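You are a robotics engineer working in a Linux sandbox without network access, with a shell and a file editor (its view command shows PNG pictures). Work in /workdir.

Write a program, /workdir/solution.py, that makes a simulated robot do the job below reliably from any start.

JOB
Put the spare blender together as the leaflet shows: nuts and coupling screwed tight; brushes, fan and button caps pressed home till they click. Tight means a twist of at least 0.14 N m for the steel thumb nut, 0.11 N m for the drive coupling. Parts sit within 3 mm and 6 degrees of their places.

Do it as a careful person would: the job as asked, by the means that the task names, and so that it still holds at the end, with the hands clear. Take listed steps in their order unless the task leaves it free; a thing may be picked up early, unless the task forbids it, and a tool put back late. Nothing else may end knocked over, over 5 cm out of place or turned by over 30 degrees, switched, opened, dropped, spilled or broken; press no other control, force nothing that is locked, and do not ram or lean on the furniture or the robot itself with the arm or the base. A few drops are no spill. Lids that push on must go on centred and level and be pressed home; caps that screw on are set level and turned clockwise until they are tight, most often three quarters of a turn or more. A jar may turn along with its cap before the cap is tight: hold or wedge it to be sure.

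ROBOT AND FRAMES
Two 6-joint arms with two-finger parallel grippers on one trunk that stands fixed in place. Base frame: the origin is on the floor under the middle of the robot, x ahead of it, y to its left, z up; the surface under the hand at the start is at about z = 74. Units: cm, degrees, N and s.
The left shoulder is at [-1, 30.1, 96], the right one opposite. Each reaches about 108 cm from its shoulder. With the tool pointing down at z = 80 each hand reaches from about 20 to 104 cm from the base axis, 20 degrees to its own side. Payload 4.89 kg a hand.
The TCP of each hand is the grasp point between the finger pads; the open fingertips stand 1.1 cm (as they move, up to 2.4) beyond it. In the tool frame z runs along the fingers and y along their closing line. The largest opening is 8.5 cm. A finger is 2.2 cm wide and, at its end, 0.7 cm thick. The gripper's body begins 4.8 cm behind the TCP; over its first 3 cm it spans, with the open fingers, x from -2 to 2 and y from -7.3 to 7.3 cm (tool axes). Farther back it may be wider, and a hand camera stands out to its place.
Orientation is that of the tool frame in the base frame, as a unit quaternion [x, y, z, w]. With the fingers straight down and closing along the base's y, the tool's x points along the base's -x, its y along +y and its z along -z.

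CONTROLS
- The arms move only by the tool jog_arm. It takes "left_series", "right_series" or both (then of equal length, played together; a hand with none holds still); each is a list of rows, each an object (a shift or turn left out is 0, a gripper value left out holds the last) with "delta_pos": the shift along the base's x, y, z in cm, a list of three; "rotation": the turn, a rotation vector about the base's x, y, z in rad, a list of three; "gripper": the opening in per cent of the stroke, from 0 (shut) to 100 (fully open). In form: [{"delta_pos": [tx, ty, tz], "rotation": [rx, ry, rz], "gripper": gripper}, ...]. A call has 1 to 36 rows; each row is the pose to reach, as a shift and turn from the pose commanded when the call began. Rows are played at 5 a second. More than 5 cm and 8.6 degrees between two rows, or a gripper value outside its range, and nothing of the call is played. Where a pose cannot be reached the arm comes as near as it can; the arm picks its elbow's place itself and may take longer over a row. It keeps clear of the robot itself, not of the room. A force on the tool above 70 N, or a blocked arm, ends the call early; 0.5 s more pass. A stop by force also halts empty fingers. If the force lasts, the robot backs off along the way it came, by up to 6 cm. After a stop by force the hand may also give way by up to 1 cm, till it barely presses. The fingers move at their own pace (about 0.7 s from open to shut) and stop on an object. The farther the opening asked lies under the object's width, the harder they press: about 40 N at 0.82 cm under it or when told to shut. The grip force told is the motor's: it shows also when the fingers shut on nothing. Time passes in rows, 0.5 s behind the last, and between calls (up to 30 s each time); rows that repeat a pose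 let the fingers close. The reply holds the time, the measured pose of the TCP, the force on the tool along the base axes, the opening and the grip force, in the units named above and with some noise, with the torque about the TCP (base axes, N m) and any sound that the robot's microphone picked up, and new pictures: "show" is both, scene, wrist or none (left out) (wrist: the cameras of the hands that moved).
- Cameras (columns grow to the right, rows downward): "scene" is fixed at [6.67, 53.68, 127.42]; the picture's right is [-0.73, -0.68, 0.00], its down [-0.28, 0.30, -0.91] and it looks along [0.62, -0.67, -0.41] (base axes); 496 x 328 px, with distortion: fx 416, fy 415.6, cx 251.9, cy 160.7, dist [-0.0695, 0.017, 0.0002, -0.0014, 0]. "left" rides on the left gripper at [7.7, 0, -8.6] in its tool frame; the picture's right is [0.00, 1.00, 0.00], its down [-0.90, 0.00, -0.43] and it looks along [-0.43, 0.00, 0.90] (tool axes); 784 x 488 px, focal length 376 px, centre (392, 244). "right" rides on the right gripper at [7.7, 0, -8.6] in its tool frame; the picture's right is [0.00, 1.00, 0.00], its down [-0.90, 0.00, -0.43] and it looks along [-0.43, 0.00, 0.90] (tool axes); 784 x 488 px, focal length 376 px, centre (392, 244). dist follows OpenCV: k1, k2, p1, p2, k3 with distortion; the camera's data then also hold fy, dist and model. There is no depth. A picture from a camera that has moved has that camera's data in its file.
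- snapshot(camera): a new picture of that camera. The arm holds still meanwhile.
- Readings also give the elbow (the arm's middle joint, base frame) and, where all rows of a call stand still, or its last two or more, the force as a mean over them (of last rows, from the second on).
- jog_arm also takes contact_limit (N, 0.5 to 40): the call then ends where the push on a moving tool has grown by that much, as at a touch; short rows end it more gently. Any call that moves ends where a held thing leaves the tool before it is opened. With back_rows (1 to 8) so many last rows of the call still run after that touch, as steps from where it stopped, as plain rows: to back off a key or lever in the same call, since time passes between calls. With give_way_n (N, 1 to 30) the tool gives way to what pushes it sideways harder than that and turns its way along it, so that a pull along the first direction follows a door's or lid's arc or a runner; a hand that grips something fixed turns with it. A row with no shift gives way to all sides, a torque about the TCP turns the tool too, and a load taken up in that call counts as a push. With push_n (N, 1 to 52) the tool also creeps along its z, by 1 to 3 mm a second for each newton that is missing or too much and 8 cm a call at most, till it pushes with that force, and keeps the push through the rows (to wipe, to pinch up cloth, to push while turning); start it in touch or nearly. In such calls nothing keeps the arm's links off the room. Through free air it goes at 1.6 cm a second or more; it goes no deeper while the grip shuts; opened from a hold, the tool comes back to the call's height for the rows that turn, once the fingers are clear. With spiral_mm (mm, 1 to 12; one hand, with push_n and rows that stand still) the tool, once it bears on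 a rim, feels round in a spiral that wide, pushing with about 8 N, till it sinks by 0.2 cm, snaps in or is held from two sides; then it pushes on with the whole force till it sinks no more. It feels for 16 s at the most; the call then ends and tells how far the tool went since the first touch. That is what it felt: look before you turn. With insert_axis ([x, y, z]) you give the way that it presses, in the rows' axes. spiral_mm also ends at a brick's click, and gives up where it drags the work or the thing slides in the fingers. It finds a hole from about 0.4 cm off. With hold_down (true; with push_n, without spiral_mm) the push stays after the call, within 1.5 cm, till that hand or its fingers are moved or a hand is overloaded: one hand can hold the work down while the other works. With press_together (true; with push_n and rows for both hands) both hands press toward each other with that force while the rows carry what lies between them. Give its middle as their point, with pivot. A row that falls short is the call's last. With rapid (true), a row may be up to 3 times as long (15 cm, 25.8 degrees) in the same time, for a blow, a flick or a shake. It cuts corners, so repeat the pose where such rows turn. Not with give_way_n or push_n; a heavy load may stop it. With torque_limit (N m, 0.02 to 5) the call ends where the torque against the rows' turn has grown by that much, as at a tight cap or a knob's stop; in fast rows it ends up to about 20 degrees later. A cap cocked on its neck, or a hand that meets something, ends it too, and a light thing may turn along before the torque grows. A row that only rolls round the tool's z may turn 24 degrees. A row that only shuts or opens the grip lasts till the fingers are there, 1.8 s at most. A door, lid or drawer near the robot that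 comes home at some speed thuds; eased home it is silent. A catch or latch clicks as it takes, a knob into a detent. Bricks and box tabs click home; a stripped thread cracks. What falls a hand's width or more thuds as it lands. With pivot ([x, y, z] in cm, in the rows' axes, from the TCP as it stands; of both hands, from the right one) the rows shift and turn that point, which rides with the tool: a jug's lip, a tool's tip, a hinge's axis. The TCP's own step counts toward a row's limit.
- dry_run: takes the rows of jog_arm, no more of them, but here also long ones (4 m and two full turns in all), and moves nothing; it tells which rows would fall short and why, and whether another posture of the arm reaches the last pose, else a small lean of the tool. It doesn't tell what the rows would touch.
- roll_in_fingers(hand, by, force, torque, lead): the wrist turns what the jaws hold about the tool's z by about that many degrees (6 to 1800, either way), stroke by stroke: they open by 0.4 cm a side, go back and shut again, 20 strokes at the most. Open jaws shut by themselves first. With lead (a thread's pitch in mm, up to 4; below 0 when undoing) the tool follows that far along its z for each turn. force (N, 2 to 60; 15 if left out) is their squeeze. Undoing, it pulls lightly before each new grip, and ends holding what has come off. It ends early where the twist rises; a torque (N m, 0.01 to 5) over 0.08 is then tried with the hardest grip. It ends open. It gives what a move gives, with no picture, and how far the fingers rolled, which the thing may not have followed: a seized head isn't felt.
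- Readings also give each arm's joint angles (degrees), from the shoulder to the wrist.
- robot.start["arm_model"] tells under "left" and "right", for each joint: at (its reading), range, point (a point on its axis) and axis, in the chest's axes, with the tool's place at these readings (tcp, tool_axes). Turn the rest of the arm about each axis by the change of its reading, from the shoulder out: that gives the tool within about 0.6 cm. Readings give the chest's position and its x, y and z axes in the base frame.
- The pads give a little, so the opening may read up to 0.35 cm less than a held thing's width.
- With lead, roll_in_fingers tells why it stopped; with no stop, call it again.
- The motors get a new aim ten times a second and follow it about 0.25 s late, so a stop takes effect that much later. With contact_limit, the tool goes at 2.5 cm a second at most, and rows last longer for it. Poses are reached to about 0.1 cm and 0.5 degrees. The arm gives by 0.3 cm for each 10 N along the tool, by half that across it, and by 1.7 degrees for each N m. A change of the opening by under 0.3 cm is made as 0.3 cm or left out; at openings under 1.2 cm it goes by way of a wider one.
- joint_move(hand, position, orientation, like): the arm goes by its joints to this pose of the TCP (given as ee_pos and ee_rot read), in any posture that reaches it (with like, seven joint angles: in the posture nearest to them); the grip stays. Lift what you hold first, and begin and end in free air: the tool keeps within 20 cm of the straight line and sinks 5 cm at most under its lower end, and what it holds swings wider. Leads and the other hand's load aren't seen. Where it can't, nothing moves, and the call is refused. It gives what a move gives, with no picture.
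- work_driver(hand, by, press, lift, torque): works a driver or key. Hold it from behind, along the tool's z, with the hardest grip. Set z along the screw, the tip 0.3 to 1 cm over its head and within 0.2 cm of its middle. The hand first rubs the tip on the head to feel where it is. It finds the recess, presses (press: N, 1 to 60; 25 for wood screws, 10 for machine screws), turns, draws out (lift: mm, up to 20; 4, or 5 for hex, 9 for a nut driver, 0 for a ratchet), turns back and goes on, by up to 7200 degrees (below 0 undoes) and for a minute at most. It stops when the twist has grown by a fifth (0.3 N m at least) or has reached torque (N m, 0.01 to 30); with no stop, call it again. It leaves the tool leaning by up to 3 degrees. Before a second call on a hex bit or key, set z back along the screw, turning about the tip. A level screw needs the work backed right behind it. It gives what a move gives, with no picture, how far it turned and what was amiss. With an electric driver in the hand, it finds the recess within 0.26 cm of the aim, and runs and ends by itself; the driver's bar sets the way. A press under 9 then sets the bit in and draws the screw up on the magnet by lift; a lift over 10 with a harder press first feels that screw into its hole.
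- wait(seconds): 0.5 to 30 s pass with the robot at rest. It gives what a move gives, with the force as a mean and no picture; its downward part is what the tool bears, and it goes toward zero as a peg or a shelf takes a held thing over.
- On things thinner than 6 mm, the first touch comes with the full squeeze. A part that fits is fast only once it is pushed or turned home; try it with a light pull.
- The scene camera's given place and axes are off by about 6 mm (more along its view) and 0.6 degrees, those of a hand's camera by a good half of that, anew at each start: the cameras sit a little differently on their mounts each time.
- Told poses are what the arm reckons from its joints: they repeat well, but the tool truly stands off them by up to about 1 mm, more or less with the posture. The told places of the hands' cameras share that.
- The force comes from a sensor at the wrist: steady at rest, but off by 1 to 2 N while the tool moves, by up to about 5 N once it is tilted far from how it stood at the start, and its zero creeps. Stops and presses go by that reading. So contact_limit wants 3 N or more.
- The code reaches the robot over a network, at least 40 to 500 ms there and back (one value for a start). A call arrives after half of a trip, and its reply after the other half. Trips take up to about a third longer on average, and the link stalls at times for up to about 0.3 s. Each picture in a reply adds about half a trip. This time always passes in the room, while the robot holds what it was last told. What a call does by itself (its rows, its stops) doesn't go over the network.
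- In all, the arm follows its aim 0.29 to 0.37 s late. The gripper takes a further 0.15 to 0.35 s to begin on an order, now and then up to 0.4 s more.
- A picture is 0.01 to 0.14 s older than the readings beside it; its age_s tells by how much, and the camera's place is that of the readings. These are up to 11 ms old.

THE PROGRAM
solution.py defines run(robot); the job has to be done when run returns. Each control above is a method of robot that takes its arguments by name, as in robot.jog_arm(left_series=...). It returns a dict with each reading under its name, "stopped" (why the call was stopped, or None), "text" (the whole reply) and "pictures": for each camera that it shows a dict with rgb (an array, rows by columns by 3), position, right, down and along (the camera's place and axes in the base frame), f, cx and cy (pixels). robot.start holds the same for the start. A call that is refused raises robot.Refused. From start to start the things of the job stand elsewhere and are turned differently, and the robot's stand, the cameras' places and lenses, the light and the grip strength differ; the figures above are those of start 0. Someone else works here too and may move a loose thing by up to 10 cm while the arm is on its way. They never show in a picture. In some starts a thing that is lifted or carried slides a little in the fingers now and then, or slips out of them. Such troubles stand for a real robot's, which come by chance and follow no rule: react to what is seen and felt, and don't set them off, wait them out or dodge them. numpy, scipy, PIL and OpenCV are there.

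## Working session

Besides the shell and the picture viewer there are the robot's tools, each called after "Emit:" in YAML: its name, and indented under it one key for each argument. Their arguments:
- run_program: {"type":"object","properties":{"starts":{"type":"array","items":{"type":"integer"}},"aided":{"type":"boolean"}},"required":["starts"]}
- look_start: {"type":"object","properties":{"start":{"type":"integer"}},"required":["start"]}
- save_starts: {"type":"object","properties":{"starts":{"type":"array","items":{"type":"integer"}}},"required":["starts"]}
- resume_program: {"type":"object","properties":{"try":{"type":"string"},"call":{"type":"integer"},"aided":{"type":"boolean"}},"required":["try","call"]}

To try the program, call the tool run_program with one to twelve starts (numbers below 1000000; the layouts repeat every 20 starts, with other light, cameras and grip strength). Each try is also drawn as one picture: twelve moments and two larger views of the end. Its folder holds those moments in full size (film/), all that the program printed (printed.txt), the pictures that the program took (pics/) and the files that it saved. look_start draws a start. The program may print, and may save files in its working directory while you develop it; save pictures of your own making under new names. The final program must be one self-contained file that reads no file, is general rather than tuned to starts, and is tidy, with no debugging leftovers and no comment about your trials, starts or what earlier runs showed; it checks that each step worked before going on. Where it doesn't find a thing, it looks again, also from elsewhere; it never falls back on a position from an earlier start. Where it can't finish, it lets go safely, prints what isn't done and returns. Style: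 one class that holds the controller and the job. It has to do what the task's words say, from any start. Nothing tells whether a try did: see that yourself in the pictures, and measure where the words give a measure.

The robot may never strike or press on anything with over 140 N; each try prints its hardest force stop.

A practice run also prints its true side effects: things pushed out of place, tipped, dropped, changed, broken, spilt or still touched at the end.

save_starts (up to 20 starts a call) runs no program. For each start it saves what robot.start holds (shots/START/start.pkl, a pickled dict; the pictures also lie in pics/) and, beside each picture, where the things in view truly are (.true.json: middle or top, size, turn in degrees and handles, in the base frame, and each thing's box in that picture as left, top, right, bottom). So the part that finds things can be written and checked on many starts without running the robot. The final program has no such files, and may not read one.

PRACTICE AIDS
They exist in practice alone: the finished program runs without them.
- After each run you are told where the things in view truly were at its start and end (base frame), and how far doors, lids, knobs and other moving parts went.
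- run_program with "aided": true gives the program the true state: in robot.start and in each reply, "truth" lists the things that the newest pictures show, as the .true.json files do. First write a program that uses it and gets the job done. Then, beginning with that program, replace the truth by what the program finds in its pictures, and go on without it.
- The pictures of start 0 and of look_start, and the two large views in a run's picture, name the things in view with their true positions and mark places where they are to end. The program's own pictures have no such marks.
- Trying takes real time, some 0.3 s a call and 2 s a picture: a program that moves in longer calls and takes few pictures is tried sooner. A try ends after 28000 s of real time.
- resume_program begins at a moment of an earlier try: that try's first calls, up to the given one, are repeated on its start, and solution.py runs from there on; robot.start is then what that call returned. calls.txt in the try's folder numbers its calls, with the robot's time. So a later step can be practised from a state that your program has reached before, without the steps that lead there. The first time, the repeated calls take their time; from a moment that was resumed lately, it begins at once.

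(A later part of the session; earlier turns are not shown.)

```bash
cd /workdir; wc -l dev/*.py; cat dev/mk.sh; cat /tmp/sub.py; cat dev/geo.py
```

```text
   376 dev/core.py
   376 dev/core_old.py
    52 dev/devtail.py
    35 dev/e1.py
    15 dev/e2.py
   136 dev/find.py
    18 dev/g1.py
   336 dev/geo.py
   471 dev/job.py
   277 dev/job_old.py
    29 dev/kin.py
    36 dev/lib0.py
    22 dev/m1.py
    10 dev/m2.py
    17 dev/m3.py
    18 dev/m4.py
    25 dev/m5.py
    15 dev/mont.py
    13 dev/montage.py
   254 dev/move.py
    48 dev/off.py
    30 dev/ortho.py
    23 dev/pfit.py
    15 dev/pr.py
   294 dev/see.py
    14 dev/sm.py
    65 dev/tail0.py
   146 dev/vis.py
     4 dev/x1.py
    44 dev/x2.py
    25 dev/x3.py
     8 dev/x4.py
     8 dev/x5.py
    29 dev/x6.py
     4 dev/xlib.py
  3288 total
#!/bin/bash
# mk.sh experiment.py : builds solution.py from the dev files and an experiment
cd /workdir/dev; cat $(cat ORDER) devtail.py $1 > ../solution.py; python3 -m py_compile ../solution.py; rm -rf ../__pycache__
def sub(f,a,b):
    s=open('/workdir/dev/'+f).read(); assert s.count(a)==1,(f,s.count(a),a); open('/workdir/dev/'+f,'w').write(s.replace(a,b))
def between(f,a,b,new):
    s=open('/workdir/dev/'+f).read(); i=s.index(a); k=s.index(b,i+1); open('/workdir/dev/'+f,'w').write(s[:i]+new+s[k:])
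from functools import lru_cache
from itertools import product
from types import SimpleNamespace as Record

import cv2
import numpy as np
from numpy.linalg import inv as inverse, norm
from scipy.spatial import cKDTree
from scipy.spatial.transform import Rotation

TABLE = 74.0
PAIR = (-1, 1)
HANDS = ('right', 'left')
TOP, FOOT, SIDES = 1, 2, 4
ALL = TOP | FOOT | SIDES
MIX = np.array([[0.4, 0.9, 0.3], [0.45, -0.9, 0.5], [0.15, 0, -0.8]], np.float32)
UNMIX = inverse(MIX)

# Log brightness, red over green and green over blue, all against the table's wood; then their tolerances.
PAINTS = {
    'wood': (0.0, 0.0, 0.0, 0.7, 0.07, 0.09), 'orange': (-0.25, 0.44, 0.36, 0.5, 0.16, 0.22),
    'white': (0.45, -0.17, -0.26, 0.3, 0.08, 0.12), 'cream': (0.3, -0.14, -0.19, 0.45, 0.07, 0.1),
    'steel': (-0.05, -0.18, -0.32, 0.4, 0.08, 0.12), 'grey': (-0.6, -0.21, -0.36, 0.4, 0.08, 0.12),
    'black': (-1.1, -0.17, -0.32, 0.45, 0.1, 0.15), 'brass': (-0.4, 0.05, 0.65, 0.55, 0.12, 0.3),
    'lacquer': (-0.9, -0.8, 0.08, 0.6, 0.35, 0.25), 'navy': (-0.6, -0.4, -0.95, 0.6, 0.25, 0.35),
    'green': (-0.35, -0.72, 0.3, 0.5, 0.25, 0.22), 'blue': (-0.4, -0.8, -0.8, 0.5, 0.3, 0.25),
    'yellow': (-0.05, -0.02, 0.85, 0.5, 0.12, 0.3), 'red': (-0.45, 0.85, -0.38, 0.5, 0.3, 0.22),
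    'nylon': (-0.15, -0.18, -0.28, 0.55, 0.06, 0.08),
}


def frame(position=(0, 0, 0), turn=(0, 0, 0)):
    pose = np.eye(4)
    pose[:3, :3] = Rotation.from_rotvec(np.radians(turn)).as_matrix()
    pose[:3, 3] = position
    return pose


def spin(angle):
    return frame(turn=(0, 0, angle))


def pointing(position, yaw=0.0, lean=0.0):
    return frame(position, (0, 0, yaw)) @ frame(turn=(0, 180 + lean, 0))


def shifted(pose, shift):
    pose = pose.copy()
    pose[:3, 3] += shift
    return pose


def raised(pose, height):
    return shifted(pose, (0, 0, height))


def turned(pose, turn):
    return frame(pose[:3, 3], turn) @ shifted(pose, -pose[:3, 3])


def carry(pose, points):
    return np.asarray(points) @ pose[:3, :3].T + pose[:3, 3]


def turn_of(matrix):
    return np.degrees(Rotation.from_matrix(matrix[:3, :3]).as_rotvec())


def slab(x, y, half_x, half_y, corner, low, high, paint=None, edges=ALL, hole=False):
    return x, y, half_x, half_y, corner, low, high, edges, hole, list(PAINTS).index(paint) if paint else -1


def disc(x, y, radius, low, high, paint=None, edges=ALL):
    return slab(x, y, radius, radius, radius, low, high, paint, edges)


def bore(x, y, radius, low, high, edges=TOP):
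    return slab(x, y, radius, radius, radius, low, high, None, edges, True)


def distances(solids, points):
    points = points[..., None, :]
    gap_x = np.abs(points[..., 0] - solids[:, 0]) - solids[:, 2] + solids[:, 4]
    gap_y = np.abs(points[..., 1] - solids[:, 1]) - solids[:, 3] + solids[:, 4]
    flat = np.hypot(gap_x.clip(0), gap_y.clip(0)) + np.maximum(gap_x, gap_y).clip(None, 0) - solids[:, 4]
    tall = np.maximum(solids[:, 5] - points[..., 2], points[..., 2] - solids[:, 6]) - 0.1 * solids[:, 8]
    return np.hypot(flat.clip(0), tall.clip(0)) + np.maximum(flat, tall).clip(None, 0)


def distance(solids, points):
    each, holes = distances(solids, points), solids[:, 8] > 0
    nearest = each[..., ~holes].min(-1)
    return np.maximum(nearest, -each[..., holes].min(-1)) if holes.any() else nearest


def bounds(solids):
    middle = np.array([0, 0, (solids[:, 5].min() + solids[:, 6].max()) / 2])
    across = (norm(np.abs(solids[:, :2]) + solids[:, 2:4] - solids[:, 4:5], axis=1) + solids[:, 4]).max()
    return middle, across, np.hypot(across, np.ptp(solids[:, 5:7]) / 2)


def cast(solids, pose, origins, ends, margin=0.0):
    """The way that each ray goes till it enters the solids; infinite where it misses them."""
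    origins, ends = np.broadcast_arrays(carry(inverse(pose), origins), carry(inverse(pose), ends))
    lengths = norm(ends - origins, axis=1)
    ways = (ends - origins) / lengths[:, None]
    middle, _, size = bounds(solids)
    along = ((middle - origins) * ways).sum(1)
    live = np.flatnonzero((((middle - origins) ** 2).sum(1) - along ** 2 < size ** 2) & (along > -size))
    gone, limit = np.maximum(along - size, 0.07), np.minimum(along + size, lengths - margin)
    hits = np.full(len(origins), np.inf)
    while len(live):
        gap = distance(solids, origins[live] + ways[live] * gone[live, None])
        hits[live[gap < -0.02]] = gone[live[gap < -0.02]]
        gone[live] += np.maximum(gap, 0.05 + 0.02 * np.minimum(gone[live], 3))
        live = live[(gap >= -0.02) & (gone[live] < limit[live])]
    return hits


def rim(half_x, half_y, corner, step):
    pieces = []
    for quarter in range(4):
        a, b = (half_y, half_x) if quarter % 2 else (half_x, half_y)
        count = int(round(2 * (b - corner) / step))
        along = ((np.arange(count) + 0.5) / max(count, 1) * 2 - 1) * (b - corner)
        line = np.array([a + 1j * along, np.full(count, 1j)])
        count = max(int(round(np.pi / 2 * corner / step)), 3 * (corner == a))
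        arc = np.exp(0.5j * np.pi * (np.arange(count) + 0.5) / max(count, 1))
        bend = np.array([complex(a - corner, b - corner) + corner * arc, 1j * arc])
        pieces.append(np.hstack([line, bend]) * 1j ** quarter)
    return np.hstack(pieces)


def outline(solids, eye, step):
    """Points on the edges that may show from the eye, and the edges' directions."""
    rows = [np.zeros((0, 6))]
    for x, y, half_x, half_y, corner, low, high, edges, _, _ in solids[solids[:, 7] > 0]:
        at, way = rim(half_x, half_y, corner, step)
        for flag, z in ((TOP, high), (FOOT, low)):
            if int(edges) & flag:
                rows.append(np.c_[x + at.real, y + at.imag, np.full(len(at), z), way.real, way.imag, 0 * at.real])
        toward = complex(eye[0] - x, eye[1] - y)
        if int(edges) & SIDES and corner == half_x == half_y and abs(toward) > corner:
            sides = [corner * np.exp(1j * (np.angle(toward) + j * np.arccos(corner / abs(toward)))) for j in PAIR]
        elif int(edges) & SIDES and corner == 0:
            sides = [complex(i * half_x, j * half_y) for i, j in product(PAIR, PAIR)]
        else:
            sides = []
        for side in sides:
            heights = np.arange(low + step / 2, high, step)
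            rows.append(np.outer(heights, (0, 0, 1, 0, 0, 0)) + (x + side.real, y + side.imag, 0, 0, 0, 1))
    rows = np.vstack(rows)
    return rows[:, :3], rows[:, 3:]


def patches(solids, pose, eye, count=16):
    """Points of the painted surfaces that face the eye, and the numbers of their paints."""
    middle, _, size = bounds(solids)
    middle = carry(pose, middle)
    across = np.linalg.svd((middle - eye)[None])[2][1:]
    line = np.linspace(-size, size, count)
    ends = 2 * (middle + np.array(list(product(line, line))) @ across) - eye
    hits = cast(solids, pose, eye[None], ends)
    ways = (ends - eye)[np.isfinite(hits)]
    points = eye + ways * (hits[np.isfinite(hits)] / norm(ways, axis=1))[:, None]
    filled = solids[solids[:, 8] == 0]
    paints = filled[distances(filled, carry(inverse(pose), points)).argmin(1), 9].astype(int)
    return points[paints >= 0], paints[paints >= 0]


STUDS = [(2.2 + 2.7 * i, 2.7 * j) for i in PAIR for j in PAIR]
RODS = [(-2.6, 5.5 * j) for j in PAIR]
BUTTONS = {'green': (-5.87, 4.8), 'blue': (-5.87, 1.6), 'yellow': (-5.87, -1.6), 'red': (-5.87, -4.8)}
SHAPES = {name: np.array(solids, float) for name, solids in {
    'plate': [slab(0, 0, 8.3, 7, 1.45, 0, 1.53, 'grey', TOP), disc(-5.7, -4.5, 1.07, 1.53, 2.75, 'black'),
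              bore(-5.7, -4.5, 0.85, 1.63, 2.75, 0), slab(-5.5, 1.6, 0.67, 3.47, 0.1, 1.53, 2.96, 'black')]
             + [disc(x, y, 0.25, 1.53, 4.15, None, 0) for x, y in STUDS]
             + [disc(x, y, 0.26, 1.53, 11.1, None, SIDES) for x, y in RODS]
             + [disc(x, y, 0.3, 11.1, 12.88, None, SIDES) for x, y in RODS]
             + [disc(x, y, 0.19, 12.8, 13.0, None, TOP) for x, y in RODS],
    'block': [slab(0, 0, 1.4, 4.18, 0.3, 0, 1.93, 'grey', TOP)] + [bore(0, 2.4 * j, 0.33, 0.2, 1.93) for j in PAIR],
    'holder': [slab(0, 0, 2.0, 3.98, 0.4, 0, 1.3, 'grey', TOP), slab(0, 0, 0.145, 3.07, 0, 0.2, 1.3, None, TOP, True)],
    'mount': [disc(0, 0, 0.79, 0, 1.38, 'orange'), bore(0, 0, 0.32, 0, 1.38, TOP | FOOT)],
    'motor': [slab(0, 0, 3.48, 4.19, 0.55, 0, 0.4, 'grey', TOP), disc(0, 0, 2.2, 0.4, 5.1, 'steel', TOP),
              disc(0, 0, 2.56, 1.4, 4.1), disc(0, 0, 1.89, 5.1, 5.5, 'steel', TOP),
              disc(0, 0, 0.39, 5.5, 10.25, None, TOP | SIDES)]
             + [bore(2.7 * i, 2.7 * j, 0.36, 0, 0.4) for i in PAIR for j in PAIR]
             + [disc(0, 3.35 * j, 0.75, 0.4, 3.78, 'black') for j in PAIR]
             + [bore(0, 3.35 * j, 0.33, 2, 3.78) for j in PAIR],
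    'brush': [disc(0, 0, 0.31, 0.1, 1.5, 'black', FOOT | SIDES), disc(0, 0, 0.68, 1.5, 2.88, 'brass')],
    'fan': [disc(0, 0, 2.7, 0, 0.15, 'nylon', TOP), disc(0, 0, 2.4, 0.15, 1.2, 'nylon', 0),
            disc(0, 0, 0.8, 0, 1.35, 'nylon', TOP), bore(0, 0, 0.41, 0, 1.35)],
    'capacitor': [disc(0, 0, 0.79, 0, 3.0, 'navy', FOOT | SIDES), disc(0, 0, 0.77, 3.0, 3.17, 'steel', TOP)],
    'board': [slab(0, 0, 0.1, 3, 0, 0, 5.5, 'lacquer'), slab(-0.6, 1.58, 0.5, 0.8, 0, 2.0, 3.2, 'black'),
              slab(-0.2, -1.22, 0.1, 0.87, 0, 2.2, 2.9, 'black', 0)],
    'housing': [slab(0, 0, 8.3, 7, 1.45, 0, 9.2, 'cream'), slab(0, 0, 7.92, 6.62, 1.07, 0, 9.2, None, TOP | FOOT, True)],
    'deck': [slab(0, 0, 8.3, 7, 1.45, 0, 0.55, 'grey', TOP), disc(2.2, 0, 4.4, 0.55, 2.15, 'grey', TOP),
             bore(2.2, 0, 4.0, 0.65, 2.15), bore(2.2, 0, 0.55, 0, 0.55)]
            + [bore(x, y, 0.34, 0, 0.55) for x, y in RODS]
            + [disc(x, y, 0.87, 0.45, 0.6, None, TOP) for x, y in BUTTONS.values()]
            + [disc(x, y, 0.28, 0.55, 1.3, None, 0) for x, y in BUTTONS.values()],
    'nut': [disc(0, 0, 0.57, 0, 0.6, 'steel', FOOT | SIDES), disc(0, 0, 1.03, 0.6, 1.98, 'steel'),
            bore(0, 0, 0.3, 0, 1.98, TOP | FOOT)],
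    'seal': [disc(0, 0, 1.3, 0, 0.88, 'white'), bore(0, 0, 0.42, 0, 0.88, TOP | FOOT)],
    'coupling': [disc(0, 0, 1.49, 0, 1.37, 'black'), disc(0, 0, 0.05, 1.37, 2.0, None, 0), bore(0, 0, 0.42, 0, 0.9, FOOT)],
    **{colour: [disc(0, 0, 1.02, 0, 1.18, colour), bore(0, 0, 0.33, 0, 0.7, FOOT)] for colour in BUTTONS},
    'shaft': [disc(0, 0, 0.25, -0.1, 0, None, TOP), disc(0, 0, 0.41, -1.0, -0.3, None, TOP)],
    'rod': [disc(0, 0, 0.18, -0.1, 0, None, TOP), disc(0, 0, 0.33, -1.3, -0.15, None, TOP | SIDES)],
}.items()}


def reach_of_tips(width):
    return 2.43 - 0.0235 * (width - 1) ** 2


def finger_solids(width):
    tip, swing = reach_of_tips(width), np.arccos((width / 2 - 0.57) / 5.75) - 1.0
    knuckle = np.array([3.06 + 3.17 * np.cos(swing), 3.17 * np.sin(swing) - 8.35])
    link = np.linspace((width / 2 + 2.55, tip - 5.1), knuckle, 4)
    solids = []
    for j in PAIR:
        solids += [slab(0, j * (width / 2 + 0.37), 1.12, 0.37, 0, tip - 3.9, tip + 0.03),
                   slab(0, j * (width / 2 + 1.0), 0.85, 0.35, 0, tip - 3.9, tip - 0.6),
                   slab(0, j * (width / 2 + 1.7), 1.6, 1.65, 0, tip - 6.0, tip - 3.8),
                   slab(0, j * (width / 4 + 1.2), 2.0, 0.9 + width / 4 * 0.5, 0, -8.0, tip - 4.0)]
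        for (near, low), (far, high) in zip(link, link[1:]):
            solids.append(slab(0, j * (max(near, far) - 0.6), 1.6, 1.4, 0, high - 0.8, low))
    return np.array(solids, float)


def hand_solids(width):
    return np.vstack([finger_solids(width), slab(0, 0, 2, 4.5, 0, -8, -4.8), slab(0, 0, 3.1, 4.3, 1, -10, -7.8),
                      disc(0, 0, 4, -20, -10), slab(-4.3, 0, 1.3, 1.8, 0, -12, -8.2), slab(6.6, 0, 3.5, 1.6, 0, -12, -8.1)])


@lru_cache(None)
def skin(kind):
    points = []
    for x, y, half_x, half_y, corner, low, high, *_ in SHAPES[kind]:
        at = rim(half_x, half_y, corner, 0.3 + 0.025 * half_x)[0] + complex(x, y)
        points += [np.c_[at.real, at.imag, np.full(len(at), z)] for z in np.linspace(high, low, int(high - low) + 2)]
    return np.vstack(points)


def corners(solids):
    signs = np.array(list(product(PAIR, PAIR, PAIR)))
    middles, halves = np.c_[solids[:, :2], solids[:, 5:7].mean(1)], np.c_[solids[:, 2:4], np.ptp(solids[:, 5:7], axis=1) / 2]
    return middles[:, None] + halves[:, None] * signs


def posture(hand, pose):
    """The arm's posture for a pose of its tool, with balls that cover its links; None if out of reach."""
    mirror = np.array([1, 1 if hand == 'right' else -1, 1.0])
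    base, up = np.array([6, -42, 96.0]), np.array([0, 0, 1.0])
    tool_x, tool_z = pose[:3, 0] * mirror, pose[:3, 2] * mirror
    wrist = pose[:3, 3] * mirror - base - 24.2 * tool_z
    if norm(wrist[:2]) < 25:
        return None
    swing = np.arctan2(wrist[1], wrist[0]) - np.arcsin(13.4 / norm(wrist[:2]))
    out, side = np.array([np.cos(swing), np.sin(swing), 0]), np.array([-np.sin(swing), np.cos(swing), 0])
    pitch = np.arctan2(-tool_z @ out, -tool_z[2])
    link = out * np.cos(pitch) - up * np.sin(pitch)
    end = wrist - 10 * link - 12.7 * side
    bend = ((end @ out) ** 2 + end[2] ** 2 - 42.5 ** 2 - 39.2 ** 2) / (2 * 42.5 * 39.2)
    if abs(bend) >= 1:
        return None
    bend = np.arccos(bend)
    lift = np.arctan2(end @ out, end[2]) - np.arctan2(39.2 * np.sin(bend), 42.5 + 39.2 * np.cos(bend))
    roll = np.arctan2(-tool_x @ np.cross(tool_z, link), -tool_x @ link)
    elbow = 42.5 * (out * np.sin(lift) + up * np.cos(lift)) + 0.7 * side
    balls = [(elbow + side, 6.0), ((elbow + 2 * end) / 3, 4.2), (end - 1.8 * side, 4.3), (end + 6 * side, 4.3),
             (wrist - 11.8 * link, 4.3), (wrist - 5 * link, 4.3), (wrist - 1.8 * tool_z, 4.3), (wrist + 5 * tool_z, 4.0)]
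    return Record(bend=np.degrees(bend), roll=np.degrees(roll), skew=np.degrees(np.arcsin(tool_z @ side)),
                  balls=np.array([[*((centre + base) * mirror), radius] for centre, radius in balls]))


def sample(image, pixels):
    flat = pixels.reshape(-1, 2).astype(np.float32)
    flat = np.vstack([flat, np.zeros((-len(flat) % 1024 or 1024, 2), np.float32)]).reshape(-1, 1024, 2)
    values = cv2.remap(image, flat, None, cv2.INTER_LINEAR)
    return values.reshape(-1, *image.shape[2:])[:pixels.size // 2].reshape(*pixels.shape[:-1], *image.shape[2:])


def edge_field(mixed):
    """Per pixel the doubled angle of the gradient, as a vector that nears length 1 on a clear edge."""
    dx, dy = (cv2.Sobel(mixed, cv2.CV_32F, *order) / 8 for order in ((1, 0), (0, 1)))
    xx, xy, yy = (cv2.transform(a * b, np.ones((1, 3), np.float32)) for a, b in ((dx, dx), (dx, dy), (dy, dy)))
    return np.dstack([xx - yy, 2 * xy]) / (xx + yy + (0.03 * (mixed[..., 0] + 25)) ** 2)[..., None]


def shade_of(mixed):
    """Log brightness, red over green and green over blue."""
    return np.log((mixed @ UNMIX).clip(0) + 8) @ np.array([[1 / 3, 1, 0], [1 / 3, -1, 1], [1 / 3, 0, -1]], np.float32)


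def likeness(shades, paints):
    table = np.array(list(PAINTS.values()), np.float32)[paints]
    return np.exp(-0.5 * (((shades - table[..., :3]) / table[..., 3:]) ** 2).sum(-1))


def stance(kind, tilt):
    """The pose of a thing that rests at the origin, tipped over by a multiple of 90 degrees."""
    if kind == 'board' and not tilt:
        return frame((0, 0, 0.2), (0, -3.5, 0))
    pose = frame(turn=(0, tilt, 0)) @ frame(-bounds(SHAPES[kind])[0])
    return raised(pose, -carry(pose, corners(SHAPES[kind]))[..., 2].min())


def pinch(point, yaw, lean, width):
    """The tool pose that brings the lowest corners of pads, this far apart, down to the point."""
    aside = np.clip(lean / 45, -1, 1) * 1.1
    pose = pointing(point, yaw, lean) @ frame((aside, 0, -reach_of_tips(width)))
    return raised(pose, (1.1 - abs(aside)) * np.sin(np.radians(abs(lean))))


def between(start, goal, step, detour=0):
    """Tool poses on the way from one to the other, with lean and yaw changing evenly."""
    def split(pose):
        axis = np.cross((0, 0, -1), pose[:3, 2])
        lean = axis / (norm(axis) + 1e-9) * np.degrees(np.arctan2(norm(axis), -pose[2, 2]))
        level = frame(turn=-lean) @ pose
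        return np.r_[pose[:3, 3], lean, np.degrees(np.arctan2(-level[1, 0], -level[0, 0]))]
    a, b = split(start), split(goal)
    b[6] = a[6] + (b[6] - a[6] + 180) % 360 - 180 + 360 * detour
    count = int(max(norm(b[:3] - a[:3]) / step, (norm(b[3:6] - a[3:6]) + abs(b[6] - a[6])) / 8)) + 1
    return [frame(c[:3], c[3:6]) @ pointing((0, 0, 0), c[6]) for c in np.linspace(a, b, count + 1)[1:]]


def route(hand, start, goal, step=4.0):
    """The way between two tool poses on which the wrist stays within half a turn of its middle."""
    for detour in (0, 1, -1):
        path = between(start, goal, step, detour)
        rolls = [arm.roll for arm in (posture(hand, pose) for pose in [start] + path) if arm]
        if np.abs(np.diff(rolls)).max(initial=0) < 90:
            return path
    return between(start, goal, step)
```

```bash
cd /workdir; cat dev/see.py
```

```text
def part(count=1, period=0, width=0.0, low=0.0, holds=((0, 0, None),), squeeze=1.0, tilts=(0,), offsets=(0,)):
    """Number, the turn after which it looks the same (0: any), and where and how hard the fingers take it."""
    return Record(count=count, period=period, width=width, low=low, holds=holds, squeeze=squeeze, tilts=tilts, offsets=offsets)


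KINDS = {
    'deck': part(1, 360, 0.55, 0.8, [(2.2 + 4.15 * np.cos(np.radians(a)), 4.15 * np.sin(np.radians(a)), a + 90)
                                     for a in range(105, 256, 15)]),
    'plate': part(1, 360),
    'housing': part(1, 180, 0.38, 6.7, [(8.11 * j, y, 90) for j in PAIR for y in (-3, 0, 3)]
                    + [(x, 6.81 * j, 0) for j in PAIR for x in (-4, -2, 0, 2, 4)]),
    'motor': part(1, 180, 5.1, 3.9, [(0, 0, yaw) for yaw in range(30, 151, 15)]),
    'block': part(1, 180),
    'board': part(1, 360, 0.2, 3.6, [(0, 0, 90)]),
    'holder': part(1, 180),
    'fan': part(width=5.4, low=0.15),
    'coupling': part(width=2.98, low=0.25, tilts=(0, 90, 180)),
    'seal': part(width=2.6, low=0.15, squeeze=0.8),
    **{colour: part(width=2.04, low=0.25, tilts=(0, 90, 180)) for colour in BUTTONS},
    'mount': part(4, width=1.58, low=0.4, squeeze=0.5, tilts=(0, 90)),
    'nut': part(2, width=2.08, low=0.6, tilts=(0, 90, 180)),
    'capacitor': part(width=1.58, low=1.7, squeeze=0.6, tilts=(0, 90, 180)),
    'brush': part(2, width=1.36, low=2.0, tilts=(90, 180), offsets=(0, -0.45, 0.45)),
}


def step(kind, host, at, entry, short=0.0, tight=False, click=False, twist=0.0, guide=None):
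    """A part's seat on its host, its way from the first touch to there, how it is made fast and what it goes onto."""
    return Record(kind=kind, host=host, seat=frame(at), entry=entry, short=short, tight=tight or click, click=click, twist=twist, guide=guide)


STEPS = [
    *(step('mount', 'plate', (x, y, 1.53), 2.62, short=0.8) for x, y in STUDS),
    step('motor', 'plate', (2.2, 0, 2.98), 1.2),
    *(step('brush', 'motor', (0, 3.35 * j, 2.26), 1.4, click=True) for j in PAIR),
    step('fan', 'motor', (0, 0, 5.5), 4.85, click=True, guide='shaft'),
    step('capacitor', 'plate', (-5.7, -4.5, 1.6), 1.15),
    step('board', 'plate', (-5.5, 1.6, 1.7), 1.25),
    step('housing', 'plate', (0, 0, 1.6), 11.6),
    step('deck', 'plate', (0, 0, 10.73), 2.6),
    *(step('nut', 'deck', (x, y, 0.65), 1.42, twist=0.14, guide='rod') for x, y in RODS),
    step('seal', 'deck', (2.2, 0, 0.58), 2.04, tight=True, guide='shaft'),
    step('coupling', 'deck', (2.2, 0, 1.48), 1.14, twist=0.11, guide='shaft'),
    *(step(colour, 'deck', (x, y, 0.75), 0.6, click=True) for colour, (x, y) in BUTTONS.items()),
]
BULKY = ('motor', 'housing', 'deck')
STANDS = {'brush': 'block', 'board': 'holder'}
LEANS = (0, -15, 15, -30, 30, -45, 45)
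AREA = (18, -75), (112, 40)
CELL = 0.25
LEVELS = np.array([0.2, 0.7, 1.3, 2.0, 3.2, 5.3, 9.2])


@lru_cache(None)
def template(kind, tilt):
    """Edge points with their directions, and surface points with their paints, as seen from above."""
    solids, pose = SHAPES[kind], stance(kind, tilt)
    eye, size = np.array([0.01, 0.0, 500.0]), bounds(solids)[1]
    points, ways = outline(solids, carry(inverse(pose), eye), 0.2 + 0.07 * size)
    points, ways = carry(pose, points), ways @ pose[:3, :3].T
    keep = (np.abs(ways[:, 2]) < 0.7) & np.isinf(cast(solids, pose, points, eye[None]))
    spots, paints = patches(solids, pose, eye, 40)
    some = np.random.default_rng(0).permutation(len(spots))[:40]
    return points[keep], np.arctan2(ways[keep, 1], ways[keep, 0]), spots[some], paints[some]


class Job:
    def __init__(self, robot):
        self.robot = robot
        self.state = dict(robot.start)
        self.mount_error = {hand: np.eye(4) for hand in HANDS}
        self.wood = {}
        self.things = []
        self.decoys = []
        self.plate = None
        self.load = None
        self.clicked = False
        self.scans = 0
        self.wall = self.front = self.leaflet = self.middle = self.border = self.vacant = None

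    # ---- pictures ----

    def view_of(self, picture, hand, tool, width):
        told = frame(picture['position'])
        told[:3, :3] = Rotation.from_matrix(np.c_[picture['right'], picture['down'], picture['along']]).as_matrix()
        mixed = cv2.GaussianBlur(picture['rgb'].astype(np.float32), (0, 0), 0.7) @ MIX
        view = Record(hand=hand, told=told, focal=picture['f'], centre=np.array([picture['cx'], picture['cy']]) - 0.5,
                      mixed=mixed, edges=edge_field(mixed), clear=np.full(mixed.shape[:2], 255, np.uint8), held=[])
        for pixels in self.project(view, carry(tool, corners(finger_solids(width)))):
            cv2.fillConvexPoly(view.clear, cv2.convexHull(pixels.clip(-5000, 5000).astype(np.int32)), 0)
        view.clear = cv2.erode(view.clear, np.ones((9, 9), np.uint8), borderValue=0)
        return view

    def camera(self, view):
        return view.told @ self.mount_error[view.hand]

    def project(self, view, points):
        local = carry(inverse(self.camera(view)), points)
        return local[..., :2] / np.maximum(local[..., 2:], 1e-3) * view.focal + view.centre

    def unhidden(self, view, points, bodies):
        seen = sample(view.clear, self.project(view, points)) > 127
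        for solids, pose in [*bodies, *view.held]:
            seen[seen] = np.isinf(cast(solids, pose, points[seen], self.camera(view)[None, :3, 3], 2))
        return seen

    def contour(self, view, bodies, screens=(), spacing=4.0):
        eye = self.camera(view)[:3, 3]
        points, ways = [], []
        for solids, pose in bodies:
            at, way = outline(solids, carry(inverse(pose), eye), spacing * norm(eye - pose[:3, 3]) / view.focal)
            points.append(carry(pose, at))
            ways.append(way @ pose[:3, :3].T)
        points, ways = np.vstack(points), np.vstack(ways)
        keep = norm(np.cross(points - eye, ways), axis=1) > 0.3 * norm(points - eye, axis=1)
        keep[keep] = self.unhidden(view, points[keep], [*bodies, *screens])
        return points[keep], ways[keep]

    def normals(self, view, points, ways):
        pixels = self.project(view, points)
        along = self.project(view, points + 0.01 * ways) - pixels
        return pixels, along[..., ::-1] * (-1, 1) / (norm(along, axis=-1, keepdims=True) + 1e-12)

    def edge_match(self, view, points, ways, field):
        pixels, normal = self.normals(view, points, ways)
        field = sample(field, pixels)
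        return field[..., 0] * (normal[..., 0] ** 2 - normal[..., 1] ** 2) + field[..., 1] * 2 * normal.prod(-1)

    def hole_match(self, views, solids, pose, screens):
        """How well the rims of a thing's holes show; a third where they are turned away."""
        rims = solids.copy()
        rims[:, 7] *= rims[:, 8]
        matches = np.hstack([self.edge_match(view, *self.contour(view, [(rims, pose)], screens), view.edges) for view in views])
        return (matches.sum() + 2) / (len(matches) + 6)

    def paint_match(self, views, solids, pose, screens=()):
        found = []
        for view in views:
            points, paints = patches(solids, pose, self.camera(view)[:3, 3])
            seen = self.unhidden(view, points, screens)
            shades = shade_of(sample(view.mixed, self.project(view, points[seen]))) - self.wood[view.hand]
            found.append(likeness(shades, paints[seen]))
        found = np.hstack(found)
        return found.sum() / (len(found) + 1)

    def overlap(self, views, kind, pose, screens):
        """How well the shape of a thing covers what is not bare table around it."""
        middle, _, size = bounds(SHAPES[kind])
        line = np.linspace(-size - 0.8, size + 0.8, 26)
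        grid = np.array([cell for cell in product(line, line) if norm(cell) < size + 0.8])
        common = either = 0
        for view in views:
            eye = self.camera(view)[:3, 3]
            points = carry(pose, middle) + grid @ np.linalg.svd((carry(pose, middle) - eye)[None])[2][1:]
            points = points[self.unhidden(view, points, ())]
            for solids, place in screens:
                if norm(place[:2, 3] - pose[:2, 3]) < 25:
                    points = points[np.isinf(cast(solids, place, eye[None], 2 * points - eye))]
            shades = shade_of(sample(view.mixed, self.project(view, points))) - self.wood[view.hand]
            foreign = np.clip(norm(shades[:, 1:] / (0.07, 0.09), axis=1) - 1.5, 0, 1)
            inside = np.isfinite(cast(SHAPES[kind], pose, eye[None], 2 * points - eye))
            common, either = common + (foreign * inside).sum(), either + np.maximum(foreign, inside).sum()
        return (common + 7) / (either + 10)

    @staticmethod
    def nearest_edges(view, pixels, normal, span):
        steps = np.arange(-span - 1.5, span + 1.6, 0.5)
        line = pixels[:, None] + normal[:, None] * steps[:, None]
        across = normal[:, None, ::-1] * (-1, 1)
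        profile = sum(sample(view.mixed, line + k * across) for k in (-1, 0, 1)) / 3
        slope = norm(profile[:, 2:] - profile[:, :-2], axis=2)
        strength = slope[:, 1:-1] / (profile[:, 2:-2, 0] + 25)
        peaks = (slope[:, 1:-1] >= slope[:, :-2]) & (slope[:, 1:-1] > slope[:, 2:])
        merit = np.sqrt(strength) * peaks * np.exp(-(steps[2:-2] / span) ** 2)
        index, best = np.arange(len(pixels)), merit.argmax(1)
        before, here, after = (slope[index, best + k] for k in range(3))
        offset = steps[2 + best] + 0.25 * np.clip((before - after) / np.minimum(before - 2 * here + after, -1e-6), -1, 1)
        return offset, np.clip((strength[index, best] - 0.015) / 0.08, 0, 1) * peaks[index, best]

    def fit(self, views, bodies, pose, doubt, screens=(), spans=(5, 3, 2, 1.5), axes=np.eye(3), calibrate=False):
        """Lays the edges of bodies, given relative to the pose, on those of the views.

        The doubt tells how far the pose may be off along and about the axes."""
        stiffness = 1 / np.r_[doubt, [0.4] * 6 if calibrate else []] ** 2
        total = np.zeros(len(stiffness))
        for number, span in enumerate(spans):
            if number in (0, 2):
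                placed = [(solids, pose @ offset) for solids, offset in bodies]
                contours = [self.contour(view, placed, screens) for view in views]
                contours = [(carry(inverse(pose), points), ways @ pose[:3, :3]) for points, ways in contours]
            rows, offsets, weights = [], [], []
            for view, (points, ways) in zip(views, contours):
                points, camera = carry(pose, points), self.camera(view)
                pixels, normal = self.normals(view, points, ways @ pose[:3, :3].T)
                offset, weight = self.nearest_edges(view, pixels, normal, span)
                local = carry(inverse(camera), points)
                pull = np.c_[normal, -(normal * local[:, :2]).sum(1) / local[:, 2]] * view.focal / local[:, 2:]
                world = pull @ camera[:3, :3].T
                row = [world @ axes, np.radians(np.cross(points - pose[:3, 3], world)) @ axes]
                rows.append(np.hstack(row + [-pull, -np.radians(np.cross(local, pull))] * calibrate))
                offsets.append(offset)
                weights.append(weight / max(1.0, np.sqrt(len(weight) / 20)))
            rows, offsets, weights = np.vstack(rows), np.hstack(offsets), np.hstack(weights)
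            step = np.zeros(len(total))
            for scale in np.geomspace(span, max(0.5, span / 5), 6):
                robust = 2 * weights / (1 + ((rows @ step - offsets) / scale) ** 2)
                information = rows.T * robust @ rows + np.diag(stiffness)
                step = np.linalg.solve(information, rows.T @ (robust * offsets) - stiffness * total)
            total += step
            pose = shifted(turned(pose, axes @ step[3:6]), axes @ step[:3])
            if calibrate:
                self.mount_error[views[0].hand] = self.mount_error[views[0].hand] @ frame(step[6:9], step[9:])
        matches = np.hstack([self.edge_match(view, carry(pose, points), ways @ pose[:3, :3].T, view.edges)
                             for view, (points, ways) in zip(views, contours)])
        return Record(pose=pose, match=matches.sum() / (len(matches) + 3), count=len(matches), change=total,
                      spread=np.sqrt(np.diag(inverse(information))))

    def sweep(self, view, bodies, pose, radius, yaws=(0,), screens=()):
        """The pose on a level grid around the given one whose edges match best."""
        step = max(2.0 * norm(self.camera(view)[:3, 3] - pose[:3, 3]) / view.focal, radius / 12)
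        line = np.arange(-int(radius / step), int(radius / step) + 1) * step
        shifts = np.array(list(product(line, line, [0])))
        field = cv2.GaussianBlur(view.edges, (0, 0), 1.5)
        best = -9, pose
        for yaw in yaws:
            trial = turned(pose, (0, 0, yaw))
            points, ways = self.contour(view, [(solids, trial @ offset) for solids, offset in bodies], screens, 6)
            scores = self.edge_match(view, points + shifts[:, None], ways, field).sum(1) / (len(points) + 3)
            if scores.max() > best[0]:
                best = scores.max(), shifted(trial, shifts[scores.argmax()])
        return best[1]

    def chart(self, views, low, high, floor=TABLE):
        """Top views of the area between two corners, one for each level over the floor: mean edges and shades."""
        shape = tuple(np.ceil((np.array(high) - low) / CELL).astype(int))
        x, y = np.array(low, float)[:, None, None] + CELL * np.indices(shape)
        chart = Record(low=np.array(low, float), shape=shape, x=x, y=y, floor=floor, edges=[], shades=[], maps={},
                       bare=np.zeros(shape))
        for level in LEVELS:
            total = np.zeros((*shape, 6), np.float32)
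            plane = np.array([[0, CELL / 2, low[0] - CELL / 4], [CELL / 2, 0, low[1] - CELL / 4], [0, 0, floor + level], [0, 0, 1]])
            for view in views:
                lens = np.array([[view.focal, 0, view.centre[0]], [0, view.focal, view.centre[1]], [0, 0, 1]])
                mixed, clear = (cv2.warpPerspective(image, lens @ inverse(self.camera(view))[:3] @ plane, (2 * shape[1], 2 * shape[0]),
                                                    flags=cv2.INTER_LINEAR | cv2.WARP_INVERSE_MAP)
                                for image in (view.mixed, view.clear))
                edges, mixed, clear = (cv2.resize(image, shape[::-1], interpolation=cv2.INTER_AREA)
                                       for image in (edge_field(mixed), mixed, clear))
                shade, eye = shade_of(mixed) - self.wood[view.hand], self.camera(view)[:2, 3]
                weight = (clear > 252) / (1 + ((x - eye[0]) ** 2 + (y - eye[1]) ** 2) / 20 ** 2) ** 2
                total += np.dstack([edges, shade, np.ones(shape, np.float32)]) * weight[..., None].astype(np.float32)
                if level == LEVELS[0]:
                    chart.bare = np.maximum(chart.bare, likeness(shade, 0) * (clear > 252))
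            total /= total[..., 5:] + 1e-3
            chart.edges.append(cv2.GaussianBlur(total[..., :2], (0, 0), 0.6))
            chart.shades.append(total[..., 2:5])
        return chart

    @staticmethod
    def evidence(chart, level, feature):
        """A chart's map of edges in one of eight directions, or of a paint (features from 8 on), with a border."""
        if (level, feature) not in chart.maps:
            angle = 2 * np.pi * feature / 8
            found = (likeness(chart.shades[level], feature - 8) if feature >= 8
                     else chart.edges[level] @ np.array([np.cos(angle), -np.sin(angle)], np.float32))
            chart.maps[level, feature] = np.pad(found, 48)
        return chart.maps[level, feature]

    def spot(self, chart, kind, tilt, count, allowed=True):
        """The likeliest poses of a thing on a chart, each with its score."""
        points, angles, spots, paints = template(kind, tilt)
        period = 360 if tilt == 90 else KINDS[kind].period
        yaws = np.arange(0, period, min(15, 45 / bounds(SHAPES[kind])[1] + 0.4)) if period else [0]
        places = np.vstack([points, spots])
        levels = np.abs(places[:, 2:] - LEVELS).argmin(1)
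        rows, columns = chart.shape
        best, turns = np.zeros(chart.shape, np.float32), np.zeros(chart.shape)
        for yaw in yaws:
            cells = np.round(carry(spin(yaw), places)[:, :2] / CELL).astype(int) + 48
            features = np.r_[np.round((angles + np.radians(yaw)) * 8 / np.pi).astype(int) % 8, paints + 8]
            sums = np.zeros((2, rows, columns), np.float32)
            for (row, column), level, feature in zip(cells, levels, features):
                sums[int(feature >= 8)] += self.evidence(chart, level, feature)[row:row + rows, column:column + columns]
            score = np.sqrt(sums[0].clip(0) * sums[1] / (len(points) * len(spots))) * allowed
            turns[score > best] = yaw
            np.maximum(best, score, best)
        found = []
        for _ in range(count):
            cell = np.unravel_index(best.argmax(), best.shape)
            found.append((best[cell], frame((chart.x[cell], chart.y[cell], chart.floor), (0, 0, turns[cell])) @ stance(kind, tilt)))
            best[np.hypot(chart.x - chart.x[cell], chart.y - chart.y[cell]) < 1.2 * bounds(SHAPES[kind])[1] + 0.7] = 0
        return found
```

```bash
cd /workdir; cat dev/find.py
```

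```text
    # ---- finding things ----

    def bodies(self, without=None):
        return [(SHAPES[thing.kind], thing.pose) for thing in self.things if thing is not without and not thing.lost]

    def add(self, kind, pose):
        self.things.append(Record(kind=kind, pose=pose, lost=False, sure=False, fallen=False, seat=False, barred=[]))
        return self.things[-1]

    def examine(self, views, kind, pose, radius, screens=(), depth=0.03):
        """Fits a thing that rests near the pose to the views, of which the first counts most."""
        solids = SHAPES[kind]
        lying = abs(pose[2, 2]) < 0.5
        turn = min(8, 40 / bounds(solids)[1]) if lying or KINDS[kind].period else 0.01
        tilt = 3 if kind == 'board' else 0.1
        middle = frame(carry(pose, bounds(solids)[0]))
        body = [(solids, inverse(middle) @ pose)]
        if radius:
            middle = self.sweep(views[0], body, middle, radius, (0, -turn / 2, turn / 2) if turn > 1 else (0,), screens)
        found = self.fit(views, body, middle, (0.5, 0.5, depth, tilt, tilt, turn), screens)
        found.pose = found.pose @ body[0][1]
        found.paint = self.paint_match(views, solids, found.pose, screens)
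        return found

    def best_views(self, views, kind, pose, screens, count=2):
        shown = [len(self.contour(view, [(SHAPES[kind], pose)], screens)[0]) * (1.0 if view.hand == 'right' else 0.7)
                 for view in views]
        order = np.argsort(shown)[::-1]
        return [views[i] for i in order if views[i].hand == views[order[0]].hand][:count]

    def recognise(self, views, kind, seen, screens, bias=1.0):
        """The likeliest of a fit and those in which the thing stands or lies otherwise at the same place."""
        middle, tilts = carry(seen.pose, bounds(SHAPES[kind])[0]), KINDS[kind].tilts
        floor = carry(seen.pose, skin(kind))[:, 2].min()
        options = [seen] + [self.examine(views, kind, frame((*middle[:2], floor), (0, 0, yaw)) @ stance(kind, tilt), 1.2, screens, 0.1)
                            for tilt in tilts if len(tilts) > 1 for yaw in range(0, 360, 20 if tilt == 90 else 360)]
        for option in options:
            option.score = (np.cbrt(option.match * option.paint * self.overlap(views, kind, option.pose, screens))
                            * (0.8 + 0.6 * self.hole_match(views, SHAPES[kind], option.pose, screens)))
        self.log('stances', kind, [(round(float(o.score), 2), round(float(o.match), 2), round(float(o.paint), 2), int(round(o.pose[2, 2])), int(np.degrees(np.arctan2(o.pose[1, 2], o.pose[0, 2])))) for o in [seen] + sorted(options[1:], key=lambda o: -o.score)[:5]])
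        return max(options, key=lambda option: option.score * (bias if option.pose[:3, 2] @ seen.pose[:3, 2] > 0.9 else 1))

    def room_on(self, chart, *without):
        """How far each cell of the chart lies from the known things that stand on its floor."""
        taken = np.zeros(chart.shape, np.uint8)
        for thing in self.things:
            points = carry(thing.pose, skin(thing.kind))
            if not thing.lost and thing.kind not in without and points[:, 2].max() > chart.floor + 0.5:
                cells = (points[:, :2] - chart.low) / CELL
                cv2.fillConvexPoly(taken, cv2.convexHull(np.round(cells[:, ::-1]).astype(np.int32)), 1)
        return cv2.distanceTransform(1 - taken, cv2.DIST_L2, 3) * CELL

    def seek(self, views, chart, kind, tilts, count, allowed, host=None):
        """Things of a kind that the views show at allowed cells of the chart beside known things, the surest first."""
        room = self.room_on(chart, host, 'holder' if kind == 'board' else None)
        allowed = allowed & (room > 0.6 * SHAPES[kind][:, 2:4].max(0).min())
        found, screens = [], self.bodies()
        for tilt in tilts:
            for score, pose in self.spot(chart, kind, tilt, count + 2, allowed):
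                if score > 0.12:
                    seen = self.examine(self.best_views(views, kind, pose, screens), kind, pose, 0.7, screens)
                    seen.score = np.sqrt(score * np.sqrt(max(seen.match, 0) * seen.paint))
                    found.append(seen)
        return sorted(found, key=lambda seen: -seen.score)

    def gauge_wood(self, views):
        for hand in {view.hand for view in views}:
            shades = shade_of(np.vstack([view.mixed[::4, ::4][view.clear[::4, ::4] > 0] for view in views if view.hand == hand]))
            self.wood[hand] = np.median(shades[(shades[:, 1] > 0.08) & (shades[:, 2] > 0.2)], axis=0)

    @staticmethod
    def table_on(chart):
        """The chart's bare wood, and the table that it outlines."""
        bare = cv2.morphologyEx((chart.bare > 0.3).astype(np.uint8), cv2.MORPH_OPEN, np.ones((5, 5), np.uint8))
        largest = max(cv2.findContours(bare, cv2.RETR_EXTERNAL, cv2.CHAIN_APPROX_SIMPLE)[0], key=cv2.contourArea)
        table = cv2.fillConvexPoly(np.zeros_like(bare), cv2.convexHull(largest), 1) > 0
        return (bare > 0) & table, table

    def find_bounds(self, chart, bare):
        """Where the table ends in front, at the wall on the right, and at the foot of the leaflet behind the plate."""
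        row, column = np.round((self.plate.pose[:2, 3] - chart.low) / CELL).astype(int)
        reach = int(14 / CELL)
        across = bare[row - reach:row + reach].mean(0) > 0.15
        along = bare[:, column - reach:column + reach].mean(1) > 0.15
        self.wall = chart.low[1] + CELL * across.argmax() - 0.5
        self.front = chart.low[0] + CELL * along.argmax()
        self.leaflet = chart.low[0] + CELL * (row + reach + np.r_[along[row + reach:], False].argmin())
        self.middle = self.plate.pose[1, 3]
        self.border = 2 * self.middle - self.wall + 1.5

    def on_table(self, chart):
        """The cells of a chart that belong to this job's part of the table."""
        x, y = chart.x, chart.y
        return ((x < self.leaflet) | (np.abs(y - self.middle) > 22)) & (x > self.front) & (y > self.wall) & (y < self.border)

    def may_lie(self, chart, host):
        """The cells of a chart where a thing can have come to rest: on the host, or on table that was bare."""
        if host:
            cells = np.dstack([chart.x, chart.y, np.full(chart.shape, chart.floor - 0.2)])
            return distance(SHAPES[host.kind][:1], carry(inverse(host.pose), cells)) < 0
        return self.on_table(chart) & (sample(self.vacant, np.dstack([chart.y - AREA[0][1], chart.x - AREA[0][0]]) / CELL) > 0)

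    def find_plate(self, views, chart):
        """Finds the plate, after the deck that looks much like it; tells whether both are there."""
        bare, table = self.table_on(chart)
        self.things = []
        for kind in ('deck', 'plate'):
            found = self.seek(views, chart, kind, [0], 1, table)
            if not found or found[0].score < 0.38:
                return False
            self.plate = self.add(kind, found[0].pose)
        self.find_bounds(chart, bare)
        return True

    def find_holder(self, views, board):
        """Finds the holder under a standing board."""
        below = frame((*board[:2, 3], TABLE), (0, 0, turn_of(board)[2]))
        self.things = [thing for thing in self.things if thing.kind != 'holder']
        self.add('holder', self.examine(self.best_views(views, 'holder', below, ()), 'holder', below, 0.7).pose)

    def find_parts(self, views, chart):
        allowed = self.table_on(chart)[1] & self.on_table(chart)
        for kind in (kind for kind in KINDS if kind not in ('deck', 'plate', 'holder')):
            found = self.seek(views, chart, kind, [90 if kind == 'brush' else 0], KINDS[kind].count, allowed)
            self.note(kind, found)
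            for number in range(KINDS[kind].count):
                if number >= len(found) or found[number].score < 0.2:
                    self.add(kind, self.plate.pose).lost = True
                elif self.add(kind, found[number].pose).kind == 'board':
                    self.find_holder(views, found[number].pose)
        self.vacant = cv2.dilate(((chart.bare > 0.2) | (self.room_on(chart) < 2)).astype(np.uint8), np.ones((3, 3), np.uint8))
        self.vacant = cv2.morphologyEx(self.vacant, cv2.MORPH_OPEN, np.ones((11, 11), np.uint8))

    def note(self, kind, found):
        pass
```

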